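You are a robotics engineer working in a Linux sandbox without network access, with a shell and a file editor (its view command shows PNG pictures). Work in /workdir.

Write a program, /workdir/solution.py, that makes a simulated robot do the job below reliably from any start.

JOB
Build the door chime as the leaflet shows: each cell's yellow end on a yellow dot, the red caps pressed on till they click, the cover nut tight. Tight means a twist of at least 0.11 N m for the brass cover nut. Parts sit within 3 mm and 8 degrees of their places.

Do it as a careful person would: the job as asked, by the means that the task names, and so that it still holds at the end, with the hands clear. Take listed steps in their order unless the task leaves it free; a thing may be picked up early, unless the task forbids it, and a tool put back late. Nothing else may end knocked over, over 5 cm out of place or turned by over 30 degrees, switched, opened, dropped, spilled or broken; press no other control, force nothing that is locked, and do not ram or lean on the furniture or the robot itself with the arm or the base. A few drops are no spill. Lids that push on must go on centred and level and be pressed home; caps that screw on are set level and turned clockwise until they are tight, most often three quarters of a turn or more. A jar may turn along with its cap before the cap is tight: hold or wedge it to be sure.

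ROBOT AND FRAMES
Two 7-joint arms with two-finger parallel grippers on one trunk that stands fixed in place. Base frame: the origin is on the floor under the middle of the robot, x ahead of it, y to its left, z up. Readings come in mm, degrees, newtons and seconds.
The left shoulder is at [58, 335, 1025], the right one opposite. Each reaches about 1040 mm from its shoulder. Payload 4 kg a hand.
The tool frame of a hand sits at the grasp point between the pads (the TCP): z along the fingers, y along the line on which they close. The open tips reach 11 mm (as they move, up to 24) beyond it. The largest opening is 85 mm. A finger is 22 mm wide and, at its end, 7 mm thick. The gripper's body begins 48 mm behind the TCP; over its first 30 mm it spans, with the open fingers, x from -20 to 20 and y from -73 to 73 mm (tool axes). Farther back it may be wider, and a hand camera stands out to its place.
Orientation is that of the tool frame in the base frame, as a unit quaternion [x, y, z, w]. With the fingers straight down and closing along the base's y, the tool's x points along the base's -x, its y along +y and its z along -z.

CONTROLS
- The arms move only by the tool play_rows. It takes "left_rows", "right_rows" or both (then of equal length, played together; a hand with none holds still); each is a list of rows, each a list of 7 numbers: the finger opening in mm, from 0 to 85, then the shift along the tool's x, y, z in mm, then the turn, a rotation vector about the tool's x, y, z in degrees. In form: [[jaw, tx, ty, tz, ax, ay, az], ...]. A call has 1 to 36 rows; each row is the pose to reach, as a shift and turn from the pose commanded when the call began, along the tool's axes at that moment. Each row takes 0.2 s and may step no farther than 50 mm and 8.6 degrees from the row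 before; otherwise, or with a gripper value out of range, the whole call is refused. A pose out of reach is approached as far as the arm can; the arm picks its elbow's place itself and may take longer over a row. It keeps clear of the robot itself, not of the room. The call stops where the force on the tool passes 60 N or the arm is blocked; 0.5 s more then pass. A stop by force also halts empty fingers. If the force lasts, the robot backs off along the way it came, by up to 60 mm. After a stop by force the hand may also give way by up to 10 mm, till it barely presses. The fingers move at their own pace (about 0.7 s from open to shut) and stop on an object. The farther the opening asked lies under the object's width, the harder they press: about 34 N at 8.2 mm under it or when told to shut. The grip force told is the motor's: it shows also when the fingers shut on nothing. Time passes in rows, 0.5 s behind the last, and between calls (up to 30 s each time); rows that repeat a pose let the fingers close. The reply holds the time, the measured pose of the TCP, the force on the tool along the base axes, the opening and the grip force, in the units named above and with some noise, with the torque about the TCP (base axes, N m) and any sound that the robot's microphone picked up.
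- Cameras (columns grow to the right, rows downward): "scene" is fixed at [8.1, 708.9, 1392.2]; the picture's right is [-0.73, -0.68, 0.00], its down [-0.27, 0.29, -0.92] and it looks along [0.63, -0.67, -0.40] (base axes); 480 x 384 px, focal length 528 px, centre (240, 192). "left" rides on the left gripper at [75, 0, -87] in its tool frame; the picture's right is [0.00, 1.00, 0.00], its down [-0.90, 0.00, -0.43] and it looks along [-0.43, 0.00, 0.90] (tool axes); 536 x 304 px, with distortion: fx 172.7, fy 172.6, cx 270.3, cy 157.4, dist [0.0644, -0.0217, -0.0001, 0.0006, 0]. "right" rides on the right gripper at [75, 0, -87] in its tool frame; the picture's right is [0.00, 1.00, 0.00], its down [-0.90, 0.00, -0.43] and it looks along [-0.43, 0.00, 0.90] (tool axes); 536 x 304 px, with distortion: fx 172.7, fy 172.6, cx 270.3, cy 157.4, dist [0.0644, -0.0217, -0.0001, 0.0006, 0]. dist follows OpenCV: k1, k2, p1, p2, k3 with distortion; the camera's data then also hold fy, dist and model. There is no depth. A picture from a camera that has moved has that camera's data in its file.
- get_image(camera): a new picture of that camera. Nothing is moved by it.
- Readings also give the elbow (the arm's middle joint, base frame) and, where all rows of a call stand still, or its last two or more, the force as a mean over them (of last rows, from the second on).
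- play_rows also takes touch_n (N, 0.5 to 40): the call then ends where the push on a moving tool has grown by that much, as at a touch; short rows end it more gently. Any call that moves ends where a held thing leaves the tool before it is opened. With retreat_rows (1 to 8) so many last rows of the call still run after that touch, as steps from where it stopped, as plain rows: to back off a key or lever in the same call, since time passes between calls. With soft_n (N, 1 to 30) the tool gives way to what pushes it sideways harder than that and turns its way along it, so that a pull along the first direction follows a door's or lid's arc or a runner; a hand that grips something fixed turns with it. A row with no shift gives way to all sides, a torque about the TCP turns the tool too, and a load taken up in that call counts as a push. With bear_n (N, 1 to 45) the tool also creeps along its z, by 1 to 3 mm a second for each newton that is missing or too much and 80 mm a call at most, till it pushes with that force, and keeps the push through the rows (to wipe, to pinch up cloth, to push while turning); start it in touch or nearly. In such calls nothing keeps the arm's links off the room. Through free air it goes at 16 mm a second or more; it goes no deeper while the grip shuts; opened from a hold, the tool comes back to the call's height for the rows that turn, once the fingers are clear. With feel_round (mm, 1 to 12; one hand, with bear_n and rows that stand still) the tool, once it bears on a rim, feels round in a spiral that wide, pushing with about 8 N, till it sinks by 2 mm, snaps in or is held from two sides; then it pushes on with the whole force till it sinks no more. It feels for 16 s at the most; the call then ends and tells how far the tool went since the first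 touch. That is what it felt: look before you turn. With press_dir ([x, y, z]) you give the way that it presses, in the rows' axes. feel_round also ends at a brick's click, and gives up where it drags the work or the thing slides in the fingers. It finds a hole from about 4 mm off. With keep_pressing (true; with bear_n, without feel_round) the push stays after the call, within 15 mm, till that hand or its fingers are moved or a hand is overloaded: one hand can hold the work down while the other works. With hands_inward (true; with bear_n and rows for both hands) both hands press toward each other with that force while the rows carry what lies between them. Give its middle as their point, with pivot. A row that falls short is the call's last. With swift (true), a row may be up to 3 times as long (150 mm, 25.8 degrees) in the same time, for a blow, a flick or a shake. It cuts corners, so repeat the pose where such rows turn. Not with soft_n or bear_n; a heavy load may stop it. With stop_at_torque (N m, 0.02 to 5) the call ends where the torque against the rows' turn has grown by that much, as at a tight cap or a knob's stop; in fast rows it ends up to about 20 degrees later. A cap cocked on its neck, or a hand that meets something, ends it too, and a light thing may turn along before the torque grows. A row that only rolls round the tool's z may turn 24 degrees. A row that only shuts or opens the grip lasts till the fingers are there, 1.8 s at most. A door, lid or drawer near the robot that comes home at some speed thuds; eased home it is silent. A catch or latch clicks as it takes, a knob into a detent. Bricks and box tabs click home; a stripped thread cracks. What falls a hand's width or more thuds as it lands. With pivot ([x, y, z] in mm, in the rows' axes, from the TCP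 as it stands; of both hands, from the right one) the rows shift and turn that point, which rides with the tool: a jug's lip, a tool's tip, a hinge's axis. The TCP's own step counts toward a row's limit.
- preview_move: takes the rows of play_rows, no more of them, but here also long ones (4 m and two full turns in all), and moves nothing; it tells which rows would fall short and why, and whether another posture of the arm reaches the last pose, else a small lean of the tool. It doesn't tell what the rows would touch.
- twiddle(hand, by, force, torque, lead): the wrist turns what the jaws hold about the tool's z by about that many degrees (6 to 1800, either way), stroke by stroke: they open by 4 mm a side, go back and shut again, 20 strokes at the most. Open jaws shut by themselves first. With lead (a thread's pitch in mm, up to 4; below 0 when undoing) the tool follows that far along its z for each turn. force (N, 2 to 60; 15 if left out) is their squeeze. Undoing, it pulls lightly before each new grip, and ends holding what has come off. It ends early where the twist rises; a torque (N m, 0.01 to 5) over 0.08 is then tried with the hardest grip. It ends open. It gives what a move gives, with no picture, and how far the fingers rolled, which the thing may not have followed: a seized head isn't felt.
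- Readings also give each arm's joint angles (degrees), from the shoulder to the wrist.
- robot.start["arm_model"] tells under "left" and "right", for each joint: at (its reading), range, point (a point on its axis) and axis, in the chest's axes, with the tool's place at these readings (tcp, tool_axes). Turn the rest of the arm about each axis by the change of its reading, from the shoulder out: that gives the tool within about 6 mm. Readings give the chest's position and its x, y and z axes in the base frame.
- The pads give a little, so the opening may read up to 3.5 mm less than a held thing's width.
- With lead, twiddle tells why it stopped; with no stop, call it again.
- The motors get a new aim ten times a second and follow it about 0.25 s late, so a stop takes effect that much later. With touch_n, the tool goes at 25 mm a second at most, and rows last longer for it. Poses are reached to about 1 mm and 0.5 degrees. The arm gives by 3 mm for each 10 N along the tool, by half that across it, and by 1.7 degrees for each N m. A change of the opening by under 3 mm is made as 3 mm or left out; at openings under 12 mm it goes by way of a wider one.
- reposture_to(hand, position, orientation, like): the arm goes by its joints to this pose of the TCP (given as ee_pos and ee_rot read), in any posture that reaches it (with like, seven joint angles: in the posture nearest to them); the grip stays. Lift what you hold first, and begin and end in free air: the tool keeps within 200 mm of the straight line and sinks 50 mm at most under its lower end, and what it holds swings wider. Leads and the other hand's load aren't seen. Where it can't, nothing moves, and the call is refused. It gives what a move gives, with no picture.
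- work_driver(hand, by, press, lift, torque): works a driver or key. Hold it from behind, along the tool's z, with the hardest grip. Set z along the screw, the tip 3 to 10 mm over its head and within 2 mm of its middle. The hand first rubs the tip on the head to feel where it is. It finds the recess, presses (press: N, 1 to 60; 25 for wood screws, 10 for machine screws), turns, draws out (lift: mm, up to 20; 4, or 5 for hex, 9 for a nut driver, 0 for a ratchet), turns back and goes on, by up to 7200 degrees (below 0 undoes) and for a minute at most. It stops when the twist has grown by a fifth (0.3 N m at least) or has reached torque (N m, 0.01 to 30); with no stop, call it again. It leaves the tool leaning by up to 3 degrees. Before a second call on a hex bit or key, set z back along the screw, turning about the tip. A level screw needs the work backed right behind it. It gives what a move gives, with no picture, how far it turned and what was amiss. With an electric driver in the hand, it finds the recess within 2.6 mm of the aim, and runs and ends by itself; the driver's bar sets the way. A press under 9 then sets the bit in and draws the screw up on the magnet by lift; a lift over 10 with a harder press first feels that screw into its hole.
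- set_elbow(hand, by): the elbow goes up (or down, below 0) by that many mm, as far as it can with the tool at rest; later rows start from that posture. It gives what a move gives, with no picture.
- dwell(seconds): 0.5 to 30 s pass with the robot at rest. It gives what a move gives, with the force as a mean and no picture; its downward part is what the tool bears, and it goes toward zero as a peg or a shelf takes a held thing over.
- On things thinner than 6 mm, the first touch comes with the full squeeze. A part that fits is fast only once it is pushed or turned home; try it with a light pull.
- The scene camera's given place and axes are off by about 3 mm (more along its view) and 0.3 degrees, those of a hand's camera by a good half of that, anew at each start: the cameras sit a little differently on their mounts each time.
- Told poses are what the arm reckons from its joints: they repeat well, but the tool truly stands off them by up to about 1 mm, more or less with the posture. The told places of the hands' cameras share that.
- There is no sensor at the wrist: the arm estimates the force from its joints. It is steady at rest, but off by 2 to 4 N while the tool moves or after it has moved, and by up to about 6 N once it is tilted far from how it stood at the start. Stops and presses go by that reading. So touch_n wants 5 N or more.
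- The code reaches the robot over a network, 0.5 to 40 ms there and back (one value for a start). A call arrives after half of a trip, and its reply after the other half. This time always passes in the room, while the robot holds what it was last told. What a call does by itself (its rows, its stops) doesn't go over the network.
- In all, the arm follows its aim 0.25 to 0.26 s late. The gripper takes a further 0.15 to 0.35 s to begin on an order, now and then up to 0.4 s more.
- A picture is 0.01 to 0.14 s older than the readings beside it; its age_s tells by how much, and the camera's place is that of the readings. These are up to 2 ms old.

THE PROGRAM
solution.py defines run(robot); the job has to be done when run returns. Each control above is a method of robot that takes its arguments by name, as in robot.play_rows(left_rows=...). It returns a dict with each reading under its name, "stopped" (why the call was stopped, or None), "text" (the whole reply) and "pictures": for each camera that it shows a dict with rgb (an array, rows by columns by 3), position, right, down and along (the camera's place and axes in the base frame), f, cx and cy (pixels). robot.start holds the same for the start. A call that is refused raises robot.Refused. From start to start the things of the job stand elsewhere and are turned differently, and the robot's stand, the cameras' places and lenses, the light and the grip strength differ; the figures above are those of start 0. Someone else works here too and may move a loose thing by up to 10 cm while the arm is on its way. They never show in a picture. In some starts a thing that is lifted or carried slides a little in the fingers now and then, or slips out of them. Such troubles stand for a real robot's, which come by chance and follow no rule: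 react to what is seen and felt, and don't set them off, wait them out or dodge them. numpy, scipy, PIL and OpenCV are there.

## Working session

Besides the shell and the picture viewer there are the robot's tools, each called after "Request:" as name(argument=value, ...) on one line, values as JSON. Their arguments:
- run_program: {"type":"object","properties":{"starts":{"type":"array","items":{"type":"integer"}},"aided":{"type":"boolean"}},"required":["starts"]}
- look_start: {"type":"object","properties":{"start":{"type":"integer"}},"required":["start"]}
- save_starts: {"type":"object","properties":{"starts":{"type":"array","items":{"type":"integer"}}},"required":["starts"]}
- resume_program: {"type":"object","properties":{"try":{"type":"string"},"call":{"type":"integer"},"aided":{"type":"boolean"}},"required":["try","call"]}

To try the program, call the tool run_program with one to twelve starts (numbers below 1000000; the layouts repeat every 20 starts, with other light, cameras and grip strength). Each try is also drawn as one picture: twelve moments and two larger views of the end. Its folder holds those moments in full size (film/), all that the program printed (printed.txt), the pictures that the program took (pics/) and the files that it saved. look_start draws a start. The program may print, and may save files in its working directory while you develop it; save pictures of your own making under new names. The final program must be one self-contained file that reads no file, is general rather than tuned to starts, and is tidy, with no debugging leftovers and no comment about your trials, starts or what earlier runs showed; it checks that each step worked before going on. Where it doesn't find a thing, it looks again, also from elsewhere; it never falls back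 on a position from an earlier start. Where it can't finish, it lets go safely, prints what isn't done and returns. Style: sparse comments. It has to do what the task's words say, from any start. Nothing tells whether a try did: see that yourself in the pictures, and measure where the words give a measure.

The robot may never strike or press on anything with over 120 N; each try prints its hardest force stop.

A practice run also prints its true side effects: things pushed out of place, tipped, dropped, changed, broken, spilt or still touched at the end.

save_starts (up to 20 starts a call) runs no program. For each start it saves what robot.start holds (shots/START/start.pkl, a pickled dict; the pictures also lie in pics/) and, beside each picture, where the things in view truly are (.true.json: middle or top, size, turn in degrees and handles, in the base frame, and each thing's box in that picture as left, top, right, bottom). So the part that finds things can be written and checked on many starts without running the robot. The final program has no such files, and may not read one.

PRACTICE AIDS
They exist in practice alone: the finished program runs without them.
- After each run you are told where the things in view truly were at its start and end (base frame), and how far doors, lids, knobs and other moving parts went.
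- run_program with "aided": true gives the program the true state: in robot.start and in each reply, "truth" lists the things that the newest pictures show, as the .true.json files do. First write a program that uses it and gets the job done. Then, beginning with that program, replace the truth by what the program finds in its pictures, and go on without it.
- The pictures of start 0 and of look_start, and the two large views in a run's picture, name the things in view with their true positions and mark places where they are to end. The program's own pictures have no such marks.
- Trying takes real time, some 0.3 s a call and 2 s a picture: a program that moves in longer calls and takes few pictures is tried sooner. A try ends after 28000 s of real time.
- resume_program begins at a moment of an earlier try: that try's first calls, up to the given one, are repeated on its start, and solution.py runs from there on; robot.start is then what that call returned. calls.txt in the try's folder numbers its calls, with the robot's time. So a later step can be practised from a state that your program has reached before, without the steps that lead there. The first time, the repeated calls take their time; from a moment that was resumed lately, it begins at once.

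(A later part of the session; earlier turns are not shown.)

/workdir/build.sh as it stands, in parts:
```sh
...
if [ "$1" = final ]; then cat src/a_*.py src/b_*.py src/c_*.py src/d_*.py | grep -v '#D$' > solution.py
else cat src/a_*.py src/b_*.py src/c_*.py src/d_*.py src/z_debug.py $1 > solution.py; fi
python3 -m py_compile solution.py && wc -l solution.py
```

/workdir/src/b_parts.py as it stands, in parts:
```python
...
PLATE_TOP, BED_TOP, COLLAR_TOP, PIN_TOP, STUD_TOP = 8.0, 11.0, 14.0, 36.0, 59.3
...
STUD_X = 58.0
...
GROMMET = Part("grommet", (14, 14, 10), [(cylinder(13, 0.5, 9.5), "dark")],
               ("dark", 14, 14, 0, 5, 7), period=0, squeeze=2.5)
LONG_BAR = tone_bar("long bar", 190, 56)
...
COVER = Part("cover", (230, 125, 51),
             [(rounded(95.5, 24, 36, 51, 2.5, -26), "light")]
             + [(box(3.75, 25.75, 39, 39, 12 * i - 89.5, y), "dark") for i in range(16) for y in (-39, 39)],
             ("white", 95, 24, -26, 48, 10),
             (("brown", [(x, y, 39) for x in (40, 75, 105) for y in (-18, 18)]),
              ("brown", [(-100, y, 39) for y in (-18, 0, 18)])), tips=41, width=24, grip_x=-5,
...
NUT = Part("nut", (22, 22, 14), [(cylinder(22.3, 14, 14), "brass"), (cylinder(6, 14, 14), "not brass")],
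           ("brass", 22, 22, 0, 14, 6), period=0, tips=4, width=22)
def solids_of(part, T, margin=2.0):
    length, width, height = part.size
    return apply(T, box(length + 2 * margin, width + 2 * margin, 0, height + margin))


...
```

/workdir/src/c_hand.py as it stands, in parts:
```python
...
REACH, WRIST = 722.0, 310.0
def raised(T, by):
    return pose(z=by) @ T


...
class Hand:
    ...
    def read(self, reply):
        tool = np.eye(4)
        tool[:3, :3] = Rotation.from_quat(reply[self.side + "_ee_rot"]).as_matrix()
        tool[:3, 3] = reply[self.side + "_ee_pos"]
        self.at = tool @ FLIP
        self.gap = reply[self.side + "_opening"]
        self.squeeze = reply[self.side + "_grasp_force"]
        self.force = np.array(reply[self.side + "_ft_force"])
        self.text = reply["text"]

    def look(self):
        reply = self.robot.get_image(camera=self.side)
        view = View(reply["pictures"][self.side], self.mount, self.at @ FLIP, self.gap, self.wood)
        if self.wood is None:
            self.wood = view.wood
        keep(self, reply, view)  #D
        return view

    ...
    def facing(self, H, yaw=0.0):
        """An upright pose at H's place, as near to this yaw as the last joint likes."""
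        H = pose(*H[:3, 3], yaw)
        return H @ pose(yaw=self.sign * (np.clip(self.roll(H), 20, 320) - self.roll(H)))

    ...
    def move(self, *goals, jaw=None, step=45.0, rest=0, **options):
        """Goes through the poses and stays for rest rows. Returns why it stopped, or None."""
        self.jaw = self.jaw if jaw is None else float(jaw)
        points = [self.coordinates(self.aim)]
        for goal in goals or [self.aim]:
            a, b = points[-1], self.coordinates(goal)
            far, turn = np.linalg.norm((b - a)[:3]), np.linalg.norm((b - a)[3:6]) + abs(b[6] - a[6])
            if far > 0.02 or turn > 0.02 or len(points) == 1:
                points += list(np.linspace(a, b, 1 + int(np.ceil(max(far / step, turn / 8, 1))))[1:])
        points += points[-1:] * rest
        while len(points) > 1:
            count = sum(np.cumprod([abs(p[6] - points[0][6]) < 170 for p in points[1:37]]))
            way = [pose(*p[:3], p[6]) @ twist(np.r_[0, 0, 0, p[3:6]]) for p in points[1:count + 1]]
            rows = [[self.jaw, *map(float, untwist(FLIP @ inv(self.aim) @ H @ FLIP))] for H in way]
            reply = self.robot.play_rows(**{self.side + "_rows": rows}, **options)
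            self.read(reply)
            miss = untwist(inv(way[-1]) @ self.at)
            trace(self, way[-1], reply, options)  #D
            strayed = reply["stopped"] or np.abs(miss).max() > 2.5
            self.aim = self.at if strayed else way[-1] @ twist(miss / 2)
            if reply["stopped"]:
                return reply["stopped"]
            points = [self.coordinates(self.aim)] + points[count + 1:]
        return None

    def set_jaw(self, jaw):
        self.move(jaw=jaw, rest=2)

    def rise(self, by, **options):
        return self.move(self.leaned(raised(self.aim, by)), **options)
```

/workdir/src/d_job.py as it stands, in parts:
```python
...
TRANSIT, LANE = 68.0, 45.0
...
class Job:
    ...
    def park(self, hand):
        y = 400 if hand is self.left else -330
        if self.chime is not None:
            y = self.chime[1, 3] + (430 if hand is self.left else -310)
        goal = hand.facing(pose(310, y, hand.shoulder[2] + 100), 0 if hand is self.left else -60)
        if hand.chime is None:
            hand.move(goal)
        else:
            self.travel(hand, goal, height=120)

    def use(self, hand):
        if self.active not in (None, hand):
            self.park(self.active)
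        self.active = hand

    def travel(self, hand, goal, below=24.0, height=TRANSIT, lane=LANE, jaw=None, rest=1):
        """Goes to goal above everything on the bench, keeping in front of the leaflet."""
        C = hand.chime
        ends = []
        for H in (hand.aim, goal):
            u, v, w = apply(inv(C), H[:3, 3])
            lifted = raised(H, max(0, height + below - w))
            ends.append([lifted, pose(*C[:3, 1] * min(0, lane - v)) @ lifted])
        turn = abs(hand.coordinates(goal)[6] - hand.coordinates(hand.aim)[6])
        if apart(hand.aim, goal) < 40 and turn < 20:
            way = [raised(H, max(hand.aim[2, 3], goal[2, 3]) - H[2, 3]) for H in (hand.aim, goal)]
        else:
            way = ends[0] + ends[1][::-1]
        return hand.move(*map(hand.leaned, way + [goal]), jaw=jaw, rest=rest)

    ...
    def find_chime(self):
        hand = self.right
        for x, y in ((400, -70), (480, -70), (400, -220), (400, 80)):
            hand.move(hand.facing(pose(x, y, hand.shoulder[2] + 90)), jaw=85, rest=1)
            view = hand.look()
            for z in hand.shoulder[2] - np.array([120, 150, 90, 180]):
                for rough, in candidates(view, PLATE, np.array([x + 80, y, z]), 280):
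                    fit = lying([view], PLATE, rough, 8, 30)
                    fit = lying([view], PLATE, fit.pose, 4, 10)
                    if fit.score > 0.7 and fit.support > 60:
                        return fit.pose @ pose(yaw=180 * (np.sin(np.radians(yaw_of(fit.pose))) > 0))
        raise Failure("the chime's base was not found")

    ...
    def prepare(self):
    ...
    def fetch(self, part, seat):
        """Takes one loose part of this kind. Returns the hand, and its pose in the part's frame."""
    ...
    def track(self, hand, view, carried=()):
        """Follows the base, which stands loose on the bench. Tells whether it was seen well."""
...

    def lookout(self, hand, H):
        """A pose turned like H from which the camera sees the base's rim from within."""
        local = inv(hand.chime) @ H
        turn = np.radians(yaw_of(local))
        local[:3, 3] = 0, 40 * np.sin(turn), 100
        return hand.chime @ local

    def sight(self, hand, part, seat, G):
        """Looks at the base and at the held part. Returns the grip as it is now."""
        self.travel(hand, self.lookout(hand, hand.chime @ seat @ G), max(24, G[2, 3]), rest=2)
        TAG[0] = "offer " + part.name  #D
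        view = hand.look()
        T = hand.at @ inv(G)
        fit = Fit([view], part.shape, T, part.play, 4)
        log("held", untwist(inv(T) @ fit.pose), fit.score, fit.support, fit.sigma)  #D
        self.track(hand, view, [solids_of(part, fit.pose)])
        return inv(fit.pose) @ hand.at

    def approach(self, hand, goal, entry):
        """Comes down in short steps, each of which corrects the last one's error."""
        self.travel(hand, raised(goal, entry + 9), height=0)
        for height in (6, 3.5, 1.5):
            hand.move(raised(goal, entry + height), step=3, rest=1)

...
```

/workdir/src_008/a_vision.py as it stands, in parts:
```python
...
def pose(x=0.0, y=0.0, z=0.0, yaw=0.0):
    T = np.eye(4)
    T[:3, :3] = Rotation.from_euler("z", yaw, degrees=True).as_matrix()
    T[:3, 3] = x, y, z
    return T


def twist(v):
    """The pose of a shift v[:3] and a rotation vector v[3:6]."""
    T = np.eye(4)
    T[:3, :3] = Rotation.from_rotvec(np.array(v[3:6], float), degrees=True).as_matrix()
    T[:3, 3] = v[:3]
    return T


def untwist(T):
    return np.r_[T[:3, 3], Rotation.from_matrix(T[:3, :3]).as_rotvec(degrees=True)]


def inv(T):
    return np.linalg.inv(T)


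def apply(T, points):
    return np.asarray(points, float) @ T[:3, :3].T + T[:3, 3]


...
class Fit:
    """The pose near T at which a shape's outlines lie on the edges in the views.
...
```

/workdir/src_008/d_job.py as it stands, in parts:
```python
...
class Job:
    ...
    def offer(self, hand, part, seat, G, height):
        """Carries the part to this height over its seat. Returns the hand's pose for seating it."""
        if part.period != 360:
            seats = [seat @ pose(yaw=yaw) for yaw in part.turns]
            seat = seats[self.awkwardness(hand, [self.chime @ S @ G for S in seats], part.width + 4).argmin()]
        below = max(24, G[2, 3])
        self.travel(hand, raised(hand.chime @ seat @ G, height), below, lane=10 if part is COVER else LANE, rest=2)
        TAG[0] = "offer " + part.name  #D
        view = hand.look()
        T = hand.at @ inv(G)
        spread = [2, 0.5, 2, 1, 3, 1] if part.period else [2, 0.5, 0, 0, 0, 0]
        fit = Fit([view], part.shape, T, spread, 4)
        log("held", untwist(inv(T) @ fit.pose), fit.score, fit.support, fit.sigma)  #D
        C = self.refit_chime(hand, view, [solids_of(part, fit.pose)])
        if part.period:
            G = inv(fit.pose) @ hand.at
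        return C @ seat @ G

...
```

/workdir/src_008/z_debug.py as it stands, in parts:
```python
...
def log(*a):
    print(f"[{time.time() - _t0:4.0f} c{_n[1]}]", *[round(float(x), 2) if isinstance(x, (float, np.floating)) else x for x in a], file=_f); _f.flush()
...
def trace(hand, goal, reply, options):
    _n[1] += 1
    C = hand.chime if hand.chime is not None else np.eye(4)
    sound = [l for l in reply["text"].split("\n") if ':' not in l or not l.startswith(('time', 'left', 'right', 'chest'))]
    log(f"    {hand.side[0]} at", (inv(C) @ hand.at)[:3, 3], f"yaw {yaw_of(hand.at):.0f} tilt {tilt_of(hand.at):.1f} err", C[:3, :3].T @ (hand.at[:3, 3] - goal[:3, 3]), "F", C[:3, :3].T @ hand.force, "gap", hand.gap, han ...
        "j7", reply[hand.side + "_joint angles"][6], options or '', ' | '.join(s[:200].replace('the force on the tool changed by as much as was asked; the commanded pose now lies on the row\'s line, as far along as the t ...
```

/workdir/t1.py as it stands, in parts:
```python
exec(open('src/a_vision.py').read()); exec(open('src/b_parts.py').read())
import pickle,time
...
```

View /workdir/mine/o.png

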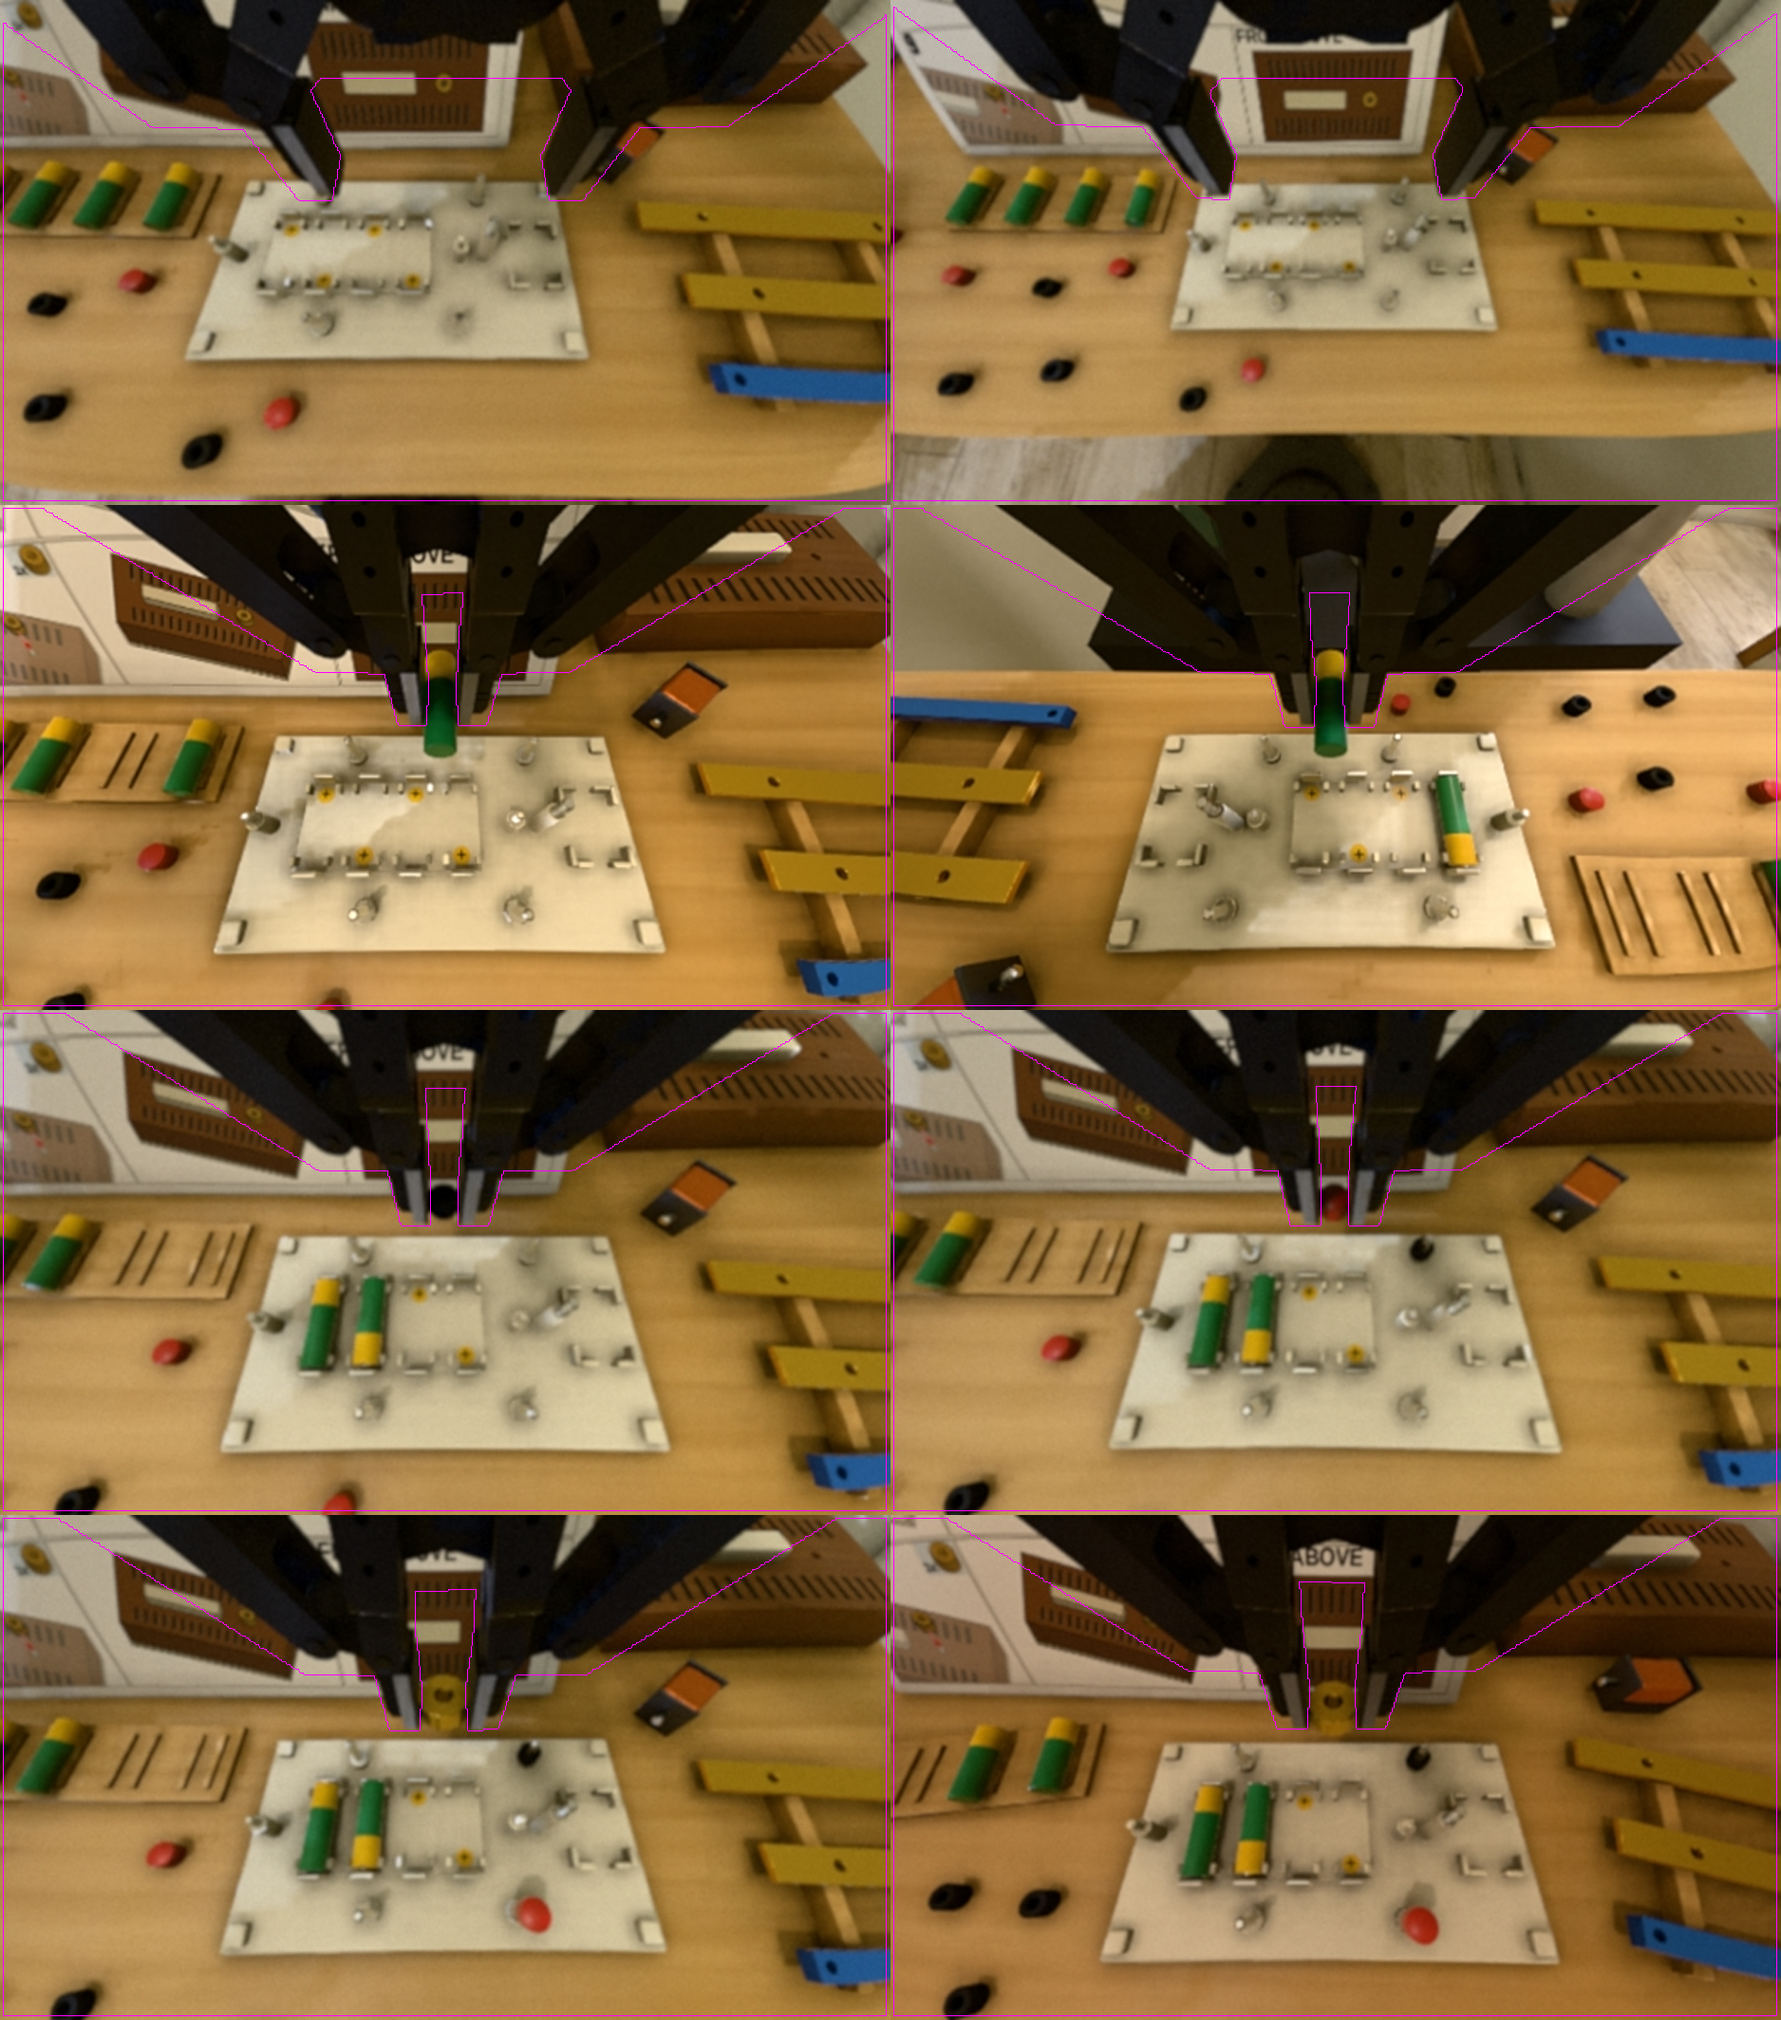

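```bash
cd /workdir
python3 - <<'E'
s=open('src/c_hand.py').read()
s=s.replace('''        self.text = reply["text"]
''','''        self.elbow = np.array(reply[self.side + "_elbow"])
        self.text = reply["text"]
''')
s=s.replace('''            strayed = reply["stopped"] or np.abs(miss).max() > 2.5
            self.aim = self.at if strayed else way[-1] @ twist(miss / 2)
            if reply["stopped"]:
                return reply["stopped"]
''','''            if reply["stopped"]:
                self.aim = self.at
                return reply["stopped"]
            if np.linalg.norm(self.force) > 10:
                self.aim = way[-1]
            else:
                self.aim = self.at if np.abs(miss).max() > 2.5 else way[-1] @ twist(miss / 2)
''')
s=s.replace('''    def set_jaw(''','''    def splay(self):
        """How far the elbow stands out of the upright plane through shoulder and wrist."""
        x, y, _ = apply(self.at, [0, 0, WRIST]) - self.shoulder
        return self.sign * (self.elbow - self.shoulder) @ [-y, x, 0] / np.hypot(x, y)

    def raise_elbow(self):
        """Keeps the elbow away from the walls."""
        if abs(self.splay()) > 35:
            reply = self.robot.set_elbow(hand=self.side, by=60)
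            self.read(reply)
            self.aim = self.at
            trace(self, self.aim, reply, "ELBOW")  #D

    def set_jaw(''')
open('src/c_hand.py','w').write(s)
s=open('src/z_debug.py').read()
s=s.replace("('time', 'left', 'right', 'chest')","('time', 'left', 'right', 'chest', 'head pan', 'stops so far')")
s=s.replace('''"j7", reply[hand.side + "_joint angles"][6],''','''f"j7 {reply[hand.side + '_joint angles'][6]:.0f} spl {hand.splay():.0f}",''')
open('src/z_debug.py','w').write(s)

s=open('src/b_parts.py').read()
s=s.replace("squeeze=2.5","squeeze=5")
open('src/b_parts.py','w').write(s)

s=open('src/d_job.py').read()
s=s.replace('''        goal = hand.facing(pose(310, y, hand.shoulder[2] + 100), 0 if hand is self.left else -60)
        if hand.chime is None:
''','''        goal = hand.facing(pose(310, y, hand.shoulder[2] + 100), 0 if hand is self.left else -60)
        if hand.chime is None:
            hand.raise_elbow()
''')
s=s.replace('''        C = hand.chime
        ends = []
''','''        hand.raise_elbow()
        C = hand.chime
        ends = []
''')
s=s.replace('''        hand = self.right
        for x, y in''','''        hand = self.right
        hand.raise_elbow()
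        for x, y in''')
s=s.replace('''        local[:3, 3] = 0, 40 * np.sin(turn), 100
''','''        local[:3, 3] = 0, 40 * np.sin(turn), max(100, TRANSIT + below)
''').replace("def lookout(self, hand, H):","def lookout(self, hand, H, below=24.0):")
s=s.replace("self.travel(hand, self.lookout(hand, hand.chime @ seat @ G), max(24, G[2, 3]), rest=2)","""below = max(24, G[2, 3])
        self.travel(hand, self.lookout(hand, hand.chime @ seat @ G, below), below, lane=10 if part is COVER else LANE, rest=2)""")
s=s.replace('''        self.travel(hand, raised(goal, entry + 9), height=0)
''','''        over = raised(goal, entry + 9)
        hand.move(raised(over, max(0, hand.aim[2, 3] - over[2, 3])), over)
''')
open('src/d_job.py','w').write(s)
E
cat > x2.py <<'E'

def full(reply): return ' | '.join(l for l in reply["text"].split("\n") if not l.startswith(('left', 'chest', 'head', 'right_ee', 'right_ft')))
def run(robot):
    job = Job(robot); job.prepare()
    hand = job.right; job.use(hand)
    job.travel(hand, job.lookout(hand, hand.facing(hand.chime)), rest=2); job.track(hand, hand.look())
    seat = pose(0, 0, PLATE_TOP)
    hand, G = job.fetch(COVER, seat)
    H = hand.chime @ pose(0, -150, 70) @ G
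    job.travel(hand, H, G[2, 3], lane=10, rest=2); TAG[0] = "side"; v = hand.look()
    keepC = hand.chime, job.left.chime, job.chime
    job.track(hand, v, [solids_of(COVER, hand.at @ inv(G))])
    hand.chime, job.left.chime, job.chime = keepC
    G = job.sight(hand, COVER, seat, G)
    goal = hand.chime @ seat @ G
    job.approach(hand, goal, 17)
    hand.move(raised(goal, -3), step=2, touch_n=12)
    log("COVER", hand.chime[:3, :3].T @ (hand.at[:3, 3] - goal[:3, 3]))
    hand.set_jaw(30); hand.rise(25); TAG[0] = "placed cover"; v = hand.look()
    fit = Fit([v], COVER.shape, hand.chime @ seat, [2, 2, 1, 1, 1, 1], 3); log("cover", untwist(inv(hand.chime @ seat) @ fit.pose), fit.score)
    job.built.append((COVER, seat)); job.needed[COVER] = 0
    seat = pose(STUD_X, 0, 47)
    hand, G = job.fetch(NUT, seat)
    seat = seat @ pose(yaw=30)
    job.travel(hand, raised(hand.chime @ seat @ G, 25), rest=2); TAG[0] = "offer nut"; v = hand.look()
    fit = Fit([v], COVER.shape, hand.chime @ pose(z=8), [2, 2, 1, 1, 1, 1], 3); log("cover", untwist(inv(hand.chime @ pose(z=8)) @ fit.pose), fit.score)
    T = hand.at @ inv(G); fit = Fit([v], NUT.shape, T, NUT.play, 4); log("held", untwist(inv(T) @ fit.pose), fit.score); G = inv(fit.pose) @ hand.at
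    goal = hand.chime @ seat @ G
    job.approach(hand, goal, 12.3)
    hand.move(goal, step=2, touch_n=8)
    log("NUT", hand.chime[:3, :3].T @ (hand.at[:3, 3] - goal[:3, 3]))
    for k in range(7):
        reply = robot.twiddle(hand=hand.side, by=540, force=15, torque=0.16, lead=1.0)
        hand.read(reply); hand.aim, hand.jaw = hand.at, hand.gap
        trace(hand, goal, reply, None); log("TW", reply["stopped"], full(reply))
        back = hand.at
        hand.move(raised(goal, 25), jaw=34, rest=2); TAG[0] = "nut on"; v = hand.look()
        fit = Fit([v], COVER.shape, hand.chime @ pose(z=8), [3, 3, 1, 1, 1, 2], 4); log("cover", untwist(inv(hand.chime @ pose(z=8)) @ fit.pose), fit.score)
        if fit.score > .7:
            D = untwist(inv(hand.chime @ pose(z=8)) @ fit.pose); hand.chime = hand.chime @ pose(D[0], D[1], 0, D[5]); goal = hand.chime @ seat @ pose(z=G[2, 3])
        hand.set_jaw(0)
        hand.move(raised(goal, 8), step=2, touch_n=6)
        top = apply(inv(hand.chime), hand.at[:3, 3])[2] - 24
        log("NUT TOP", top)
        hand.rise(8); hand.set_jaw(32); hand.move(raised(goal, top - 61), step=6)
        if k and abs(top - last) < .25 and 'rolled: 540' not in reply["text"]: break
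        last = top
    hand.rise(30); hand.look()
E
./build.sh x2.py
```

```text
976 solution.py
```

Request:
run_program(starts=[4,16,13])

```text
start 4: the program ran to its end; ended at 399 s after 144 calls; force stops 0; side effects: none; picture: runs/010_start4/film.png
truly, at the start (base frame, mm): rubber grommet middle [389.0, 36.0, 910.0], turned -134.0 degrees; green chime cell middle [499.0, 176.0, 917.0], turned -82.0 degrees; rubber grommet middle [383.0, -75.0, 910.0], turned 28.0 degrees; green chime cell middle [505.0, 131.0, 917.0], turned -82.0 degrees; rubber grommet middle [434.0, 68.0, 910.0], turned 109.0 degrees; green chime cell middle [512.0, 87.0, 917.0], turned -82.0 degrees; rubber grommet middle [433.0, 18.0, 910.0], turned -75.0 degrees; green chime cell middle [518.0, 42.0, 917.0], turned -82.0 degrees; long tone bar middle [506.0, -388.0, 919.0], turned -103.0 degrees; short tone bar middle [456.0, -376.0, 919.0], turned -103.0 degrees; blue cell clamp middle [409.0, -365.0, 921.0], turned -103.0 degrees; striker coil middle [580.0, -357.0, 920.0], turned -3.0 degrees; brown chime cover middle [685.0, -389.0, 930.0], turned -89.0 degrees; red push cap middle [403.0, 151.0, 911.0], turned 163.0 degrees; red push cap middle [547.0, 230.0, 911.0], turned 142.0 degrees; red push cap middle [411.0, 220.0, 911.0], turned -17.0 degrees
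truly, at the end (base frame, mm): green chime cell middle [499.0, 176.0, 917.0], turned -82.0 degrees; rubber grommet middle [383.0, -75.0, 910.0], turned 28.0 degrees; green chime cell middle [505.0, 131.0, 917.0], turned -82.0 degrees; green chime cell middle [512.0, 87.0, 917.0], turned -82.0 degrees; green chime cell middle [518.0, 42.0, 917.0], turned -82.0 degrees; long tone bar middle [506.0, -388.0, 919.0], turned -103.0 degrees; short tone bar middle [456.0, -376.0, 919.0], turned -103.0 degrees; blue cell clamp middle [409.0, -365.0, 921.0], turned -103.0 degrees; striker coil middle [580.0, -357.0, 920.0], turned -3.0 degrees; brown chime cover middle [470.0, -136.0, 938.0], turned -92.0 degrees; red push cap middle [403.0, 151.0, 911.0], turned 163.0 degrees; red push cap middle [547.0, 230.0, 911.0], turned 142.0 degrees; red push cap middle [411.0, 220.0, 911.0], turned -17.0 degrees; red push cap middle [381.0, -157.0, 911.0], turned 64.0 degrees; brass cover nut middle [468.0, -193.0, 959.0], turned 7.0 degrees; chime back plate middle [470.0, -135.0, 935.0], turned -92.0 degrees

start 16: the program ran to its end; ended at 371 s after 133 calls; force stops 0; side effects: none; picture: runs/010_start16/film.png
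truly, at the start (base frame, mm): rubber grommet middle [377.0, 100.0, 910.0], turned -35.0 degrees; green chime cell middle [513.0, 218.0, 917.0], turned -91.0 degrees; rubber grommet middle [493.0, 274.0, 910.0], turned 16.0 degrees; green chime cell middle [513.0, 173.0, 917.0], turned -91.0 degrees; rubber grommet middle [375.0, -25.0, 910.0], turned -157.0 degrees; green chime cell middle [512.0, 128.0, 917.0], turned -91.0 degrees; rubber grommet middle [596.0, 309.0, 910.0], turned 63.0 degrees; green chime cell middle [511.0, 83.0, 917.0], turned -91.0 degrees; long tone bar middle [492.0, -345.0, 919.0], turned -81.0 degrees; short tone bar middle [442.0, -353.0, 919.0], turned -81.0 degrees; blue cell clamp middle [395.0, -361.0, 921.0], turned -81.0 degrees; striker coil middle [552.0, -367.0, 920.0], turned -6.0 degrees; brown chime cover middle [683.0, -325.0, 930.0], turned -90.0 degrees; red push cap middle [440.0, 113.0, 911.0], turned 115.0 degrees; red push cap middle [453.0, 59.0, 911.0], turned -25.0 degrees; red push cap middle [444.0, 146.0, 911.0], turned -8.0 degrees
truly, at the end (base frame, mm): rubber grommet middle [377.0, 100.0, 910.0], turned -35.0 degrees; green chime cell middle [513.0, 218.0, 917.0], turned -91.0 degrees; rubber grommet middle [493.0, 274.0, 910.0], turned 16.0 degrees; green chime cell middle [513.0, 173.0, 917.0], turned -91.0 degrees; rubber grommet middle [375.0, -25.0, 910.0], turned -157.0 degrees; green chime cell middle [512.0, 128.0, 917.0], turned -91.0 degrees; rubber grommet middle [596.0, 309.0, 910.0], turned 63.0 degrees; green chime cell middle [511.0, 83.0, 917.0], turned -91.0 degrees; long tone bar middle [492.0, -345.0, 919.0], turned -81.0 degrees; short tone bar middle [442.0, -353.0, 919.0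], turned -81.0 degrees; blue cell clamp middle [395.0, -361.0, 921.0], turned -81.0 degrees; striker coil middle [552.0, -367.0, 920.0], turned -6.0 degrees; brown chime cover middle [475.0, -83.0, 938.0], turned -97.0 degrees; red push cap middle [440.0, 113.0, 911.0], turned 115.0 degrees; red push cap middle [453.0, 59.0, 911.0], turned -25.0 degrees; red push cap middle [444.0, 146.0, 911.0], turned -8.0 degrees

start 13: the program ran to its end; ended at 363 s after 128 calls; force stops 0; side effects: none; picture: runs/010_start13/film.png
truly, at the start (base frame, mm): rubber grommet middle [656.0, 364.0, 910.0], turned 104.0 degrees; green chime cell middle [612.0, 317.0, 917.0], turned -89.0 degrees; rubber grommet middle [483.0, -129.0, 910.0], turned -63.0 degrees; green chime cell middle [613.0, 272.0, 917.0], turned -89.0 degrees; rubber grommet middle [499.0, 317.0, 910.0], turned -85.0 degrees; green chime cell middle [615.0, 227.0, 917.0], turned -89.0 degrees; rubber grommet middle [515.0, 227.0, 910.0], turned -136.0 degrees; green chime cell middle [616.0, 182.0, 917.0], turned -89.0 degrees; long tone bar middle [601.0, -305.0, 919.0], turned -93.0 degrees; short tone bar middle [550.0, -302.0, 919.0], turned -93.0 degrees; blue cell clamp middle [502.0, -300.0, 921.0], turned -93.0 degrees; striker coil middle [663.0, -251.0, 920.0], turned 172.0 degrees; brown chime cover middle [783.0, -275.0, 930.0], turned -90.0 degrees; red push cap middle [529.0, 139.0, 911.0], turned 107.0 degrees; red push cap middle [504.0, 178.0, 911.0], turned -76.0 degrees; red push cap middle [476.0, 113.0, 911.0], turned -91.0 degrees
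truly, at the end (base frame, mm): rubber grommet middle [656.0, 364.0, 910.0], turned 104.0 degrees; green chime cell middle [612.0, 317.0, 917.0], turned -89.0 degrees; rubber grommet middle [483.0, -129.0, 910.0], turned -63.0 degrees; green chime cell middle [613.0, 272.0, 917.0], turned -89.0 degrees; rubber grommet middle [499.0, 317.0, 910.0], turned -85.0 degrees; green chime cell middle [615.0, 227.0, 917.0], turned -89.0 degrees; rubber grommet middle [515.0, 227.0, 910.0], turned -136.0 degrees; green chime cell middle [616.0, 182.0, 917.0], turned -89.0 degrees; long tone bar middle [601.0, -305.0, 919.0], turned -93.0 degrees; short tone bar middle [550.0, -302.0, 919.0], turned -93.0 degrees; blue cell clamp middle [502.0, -300.0, 921.0], turned -93.0 degrees; striker coil middle [663.0, -251.0, 920.0], turned 172.0 degrees; brown chime cover middle [569.0, -32.0, 938.0], turned -92.0 degrees; red push cap middle [529.0, 139.0, 911.0], turned 107.0 degrees; red push cap middle [504.0, 178.0, 911.0], turned -76.0 degrees; red push cap middle [476.0, 113.0, 911.0], turned -91.0 degrees
```

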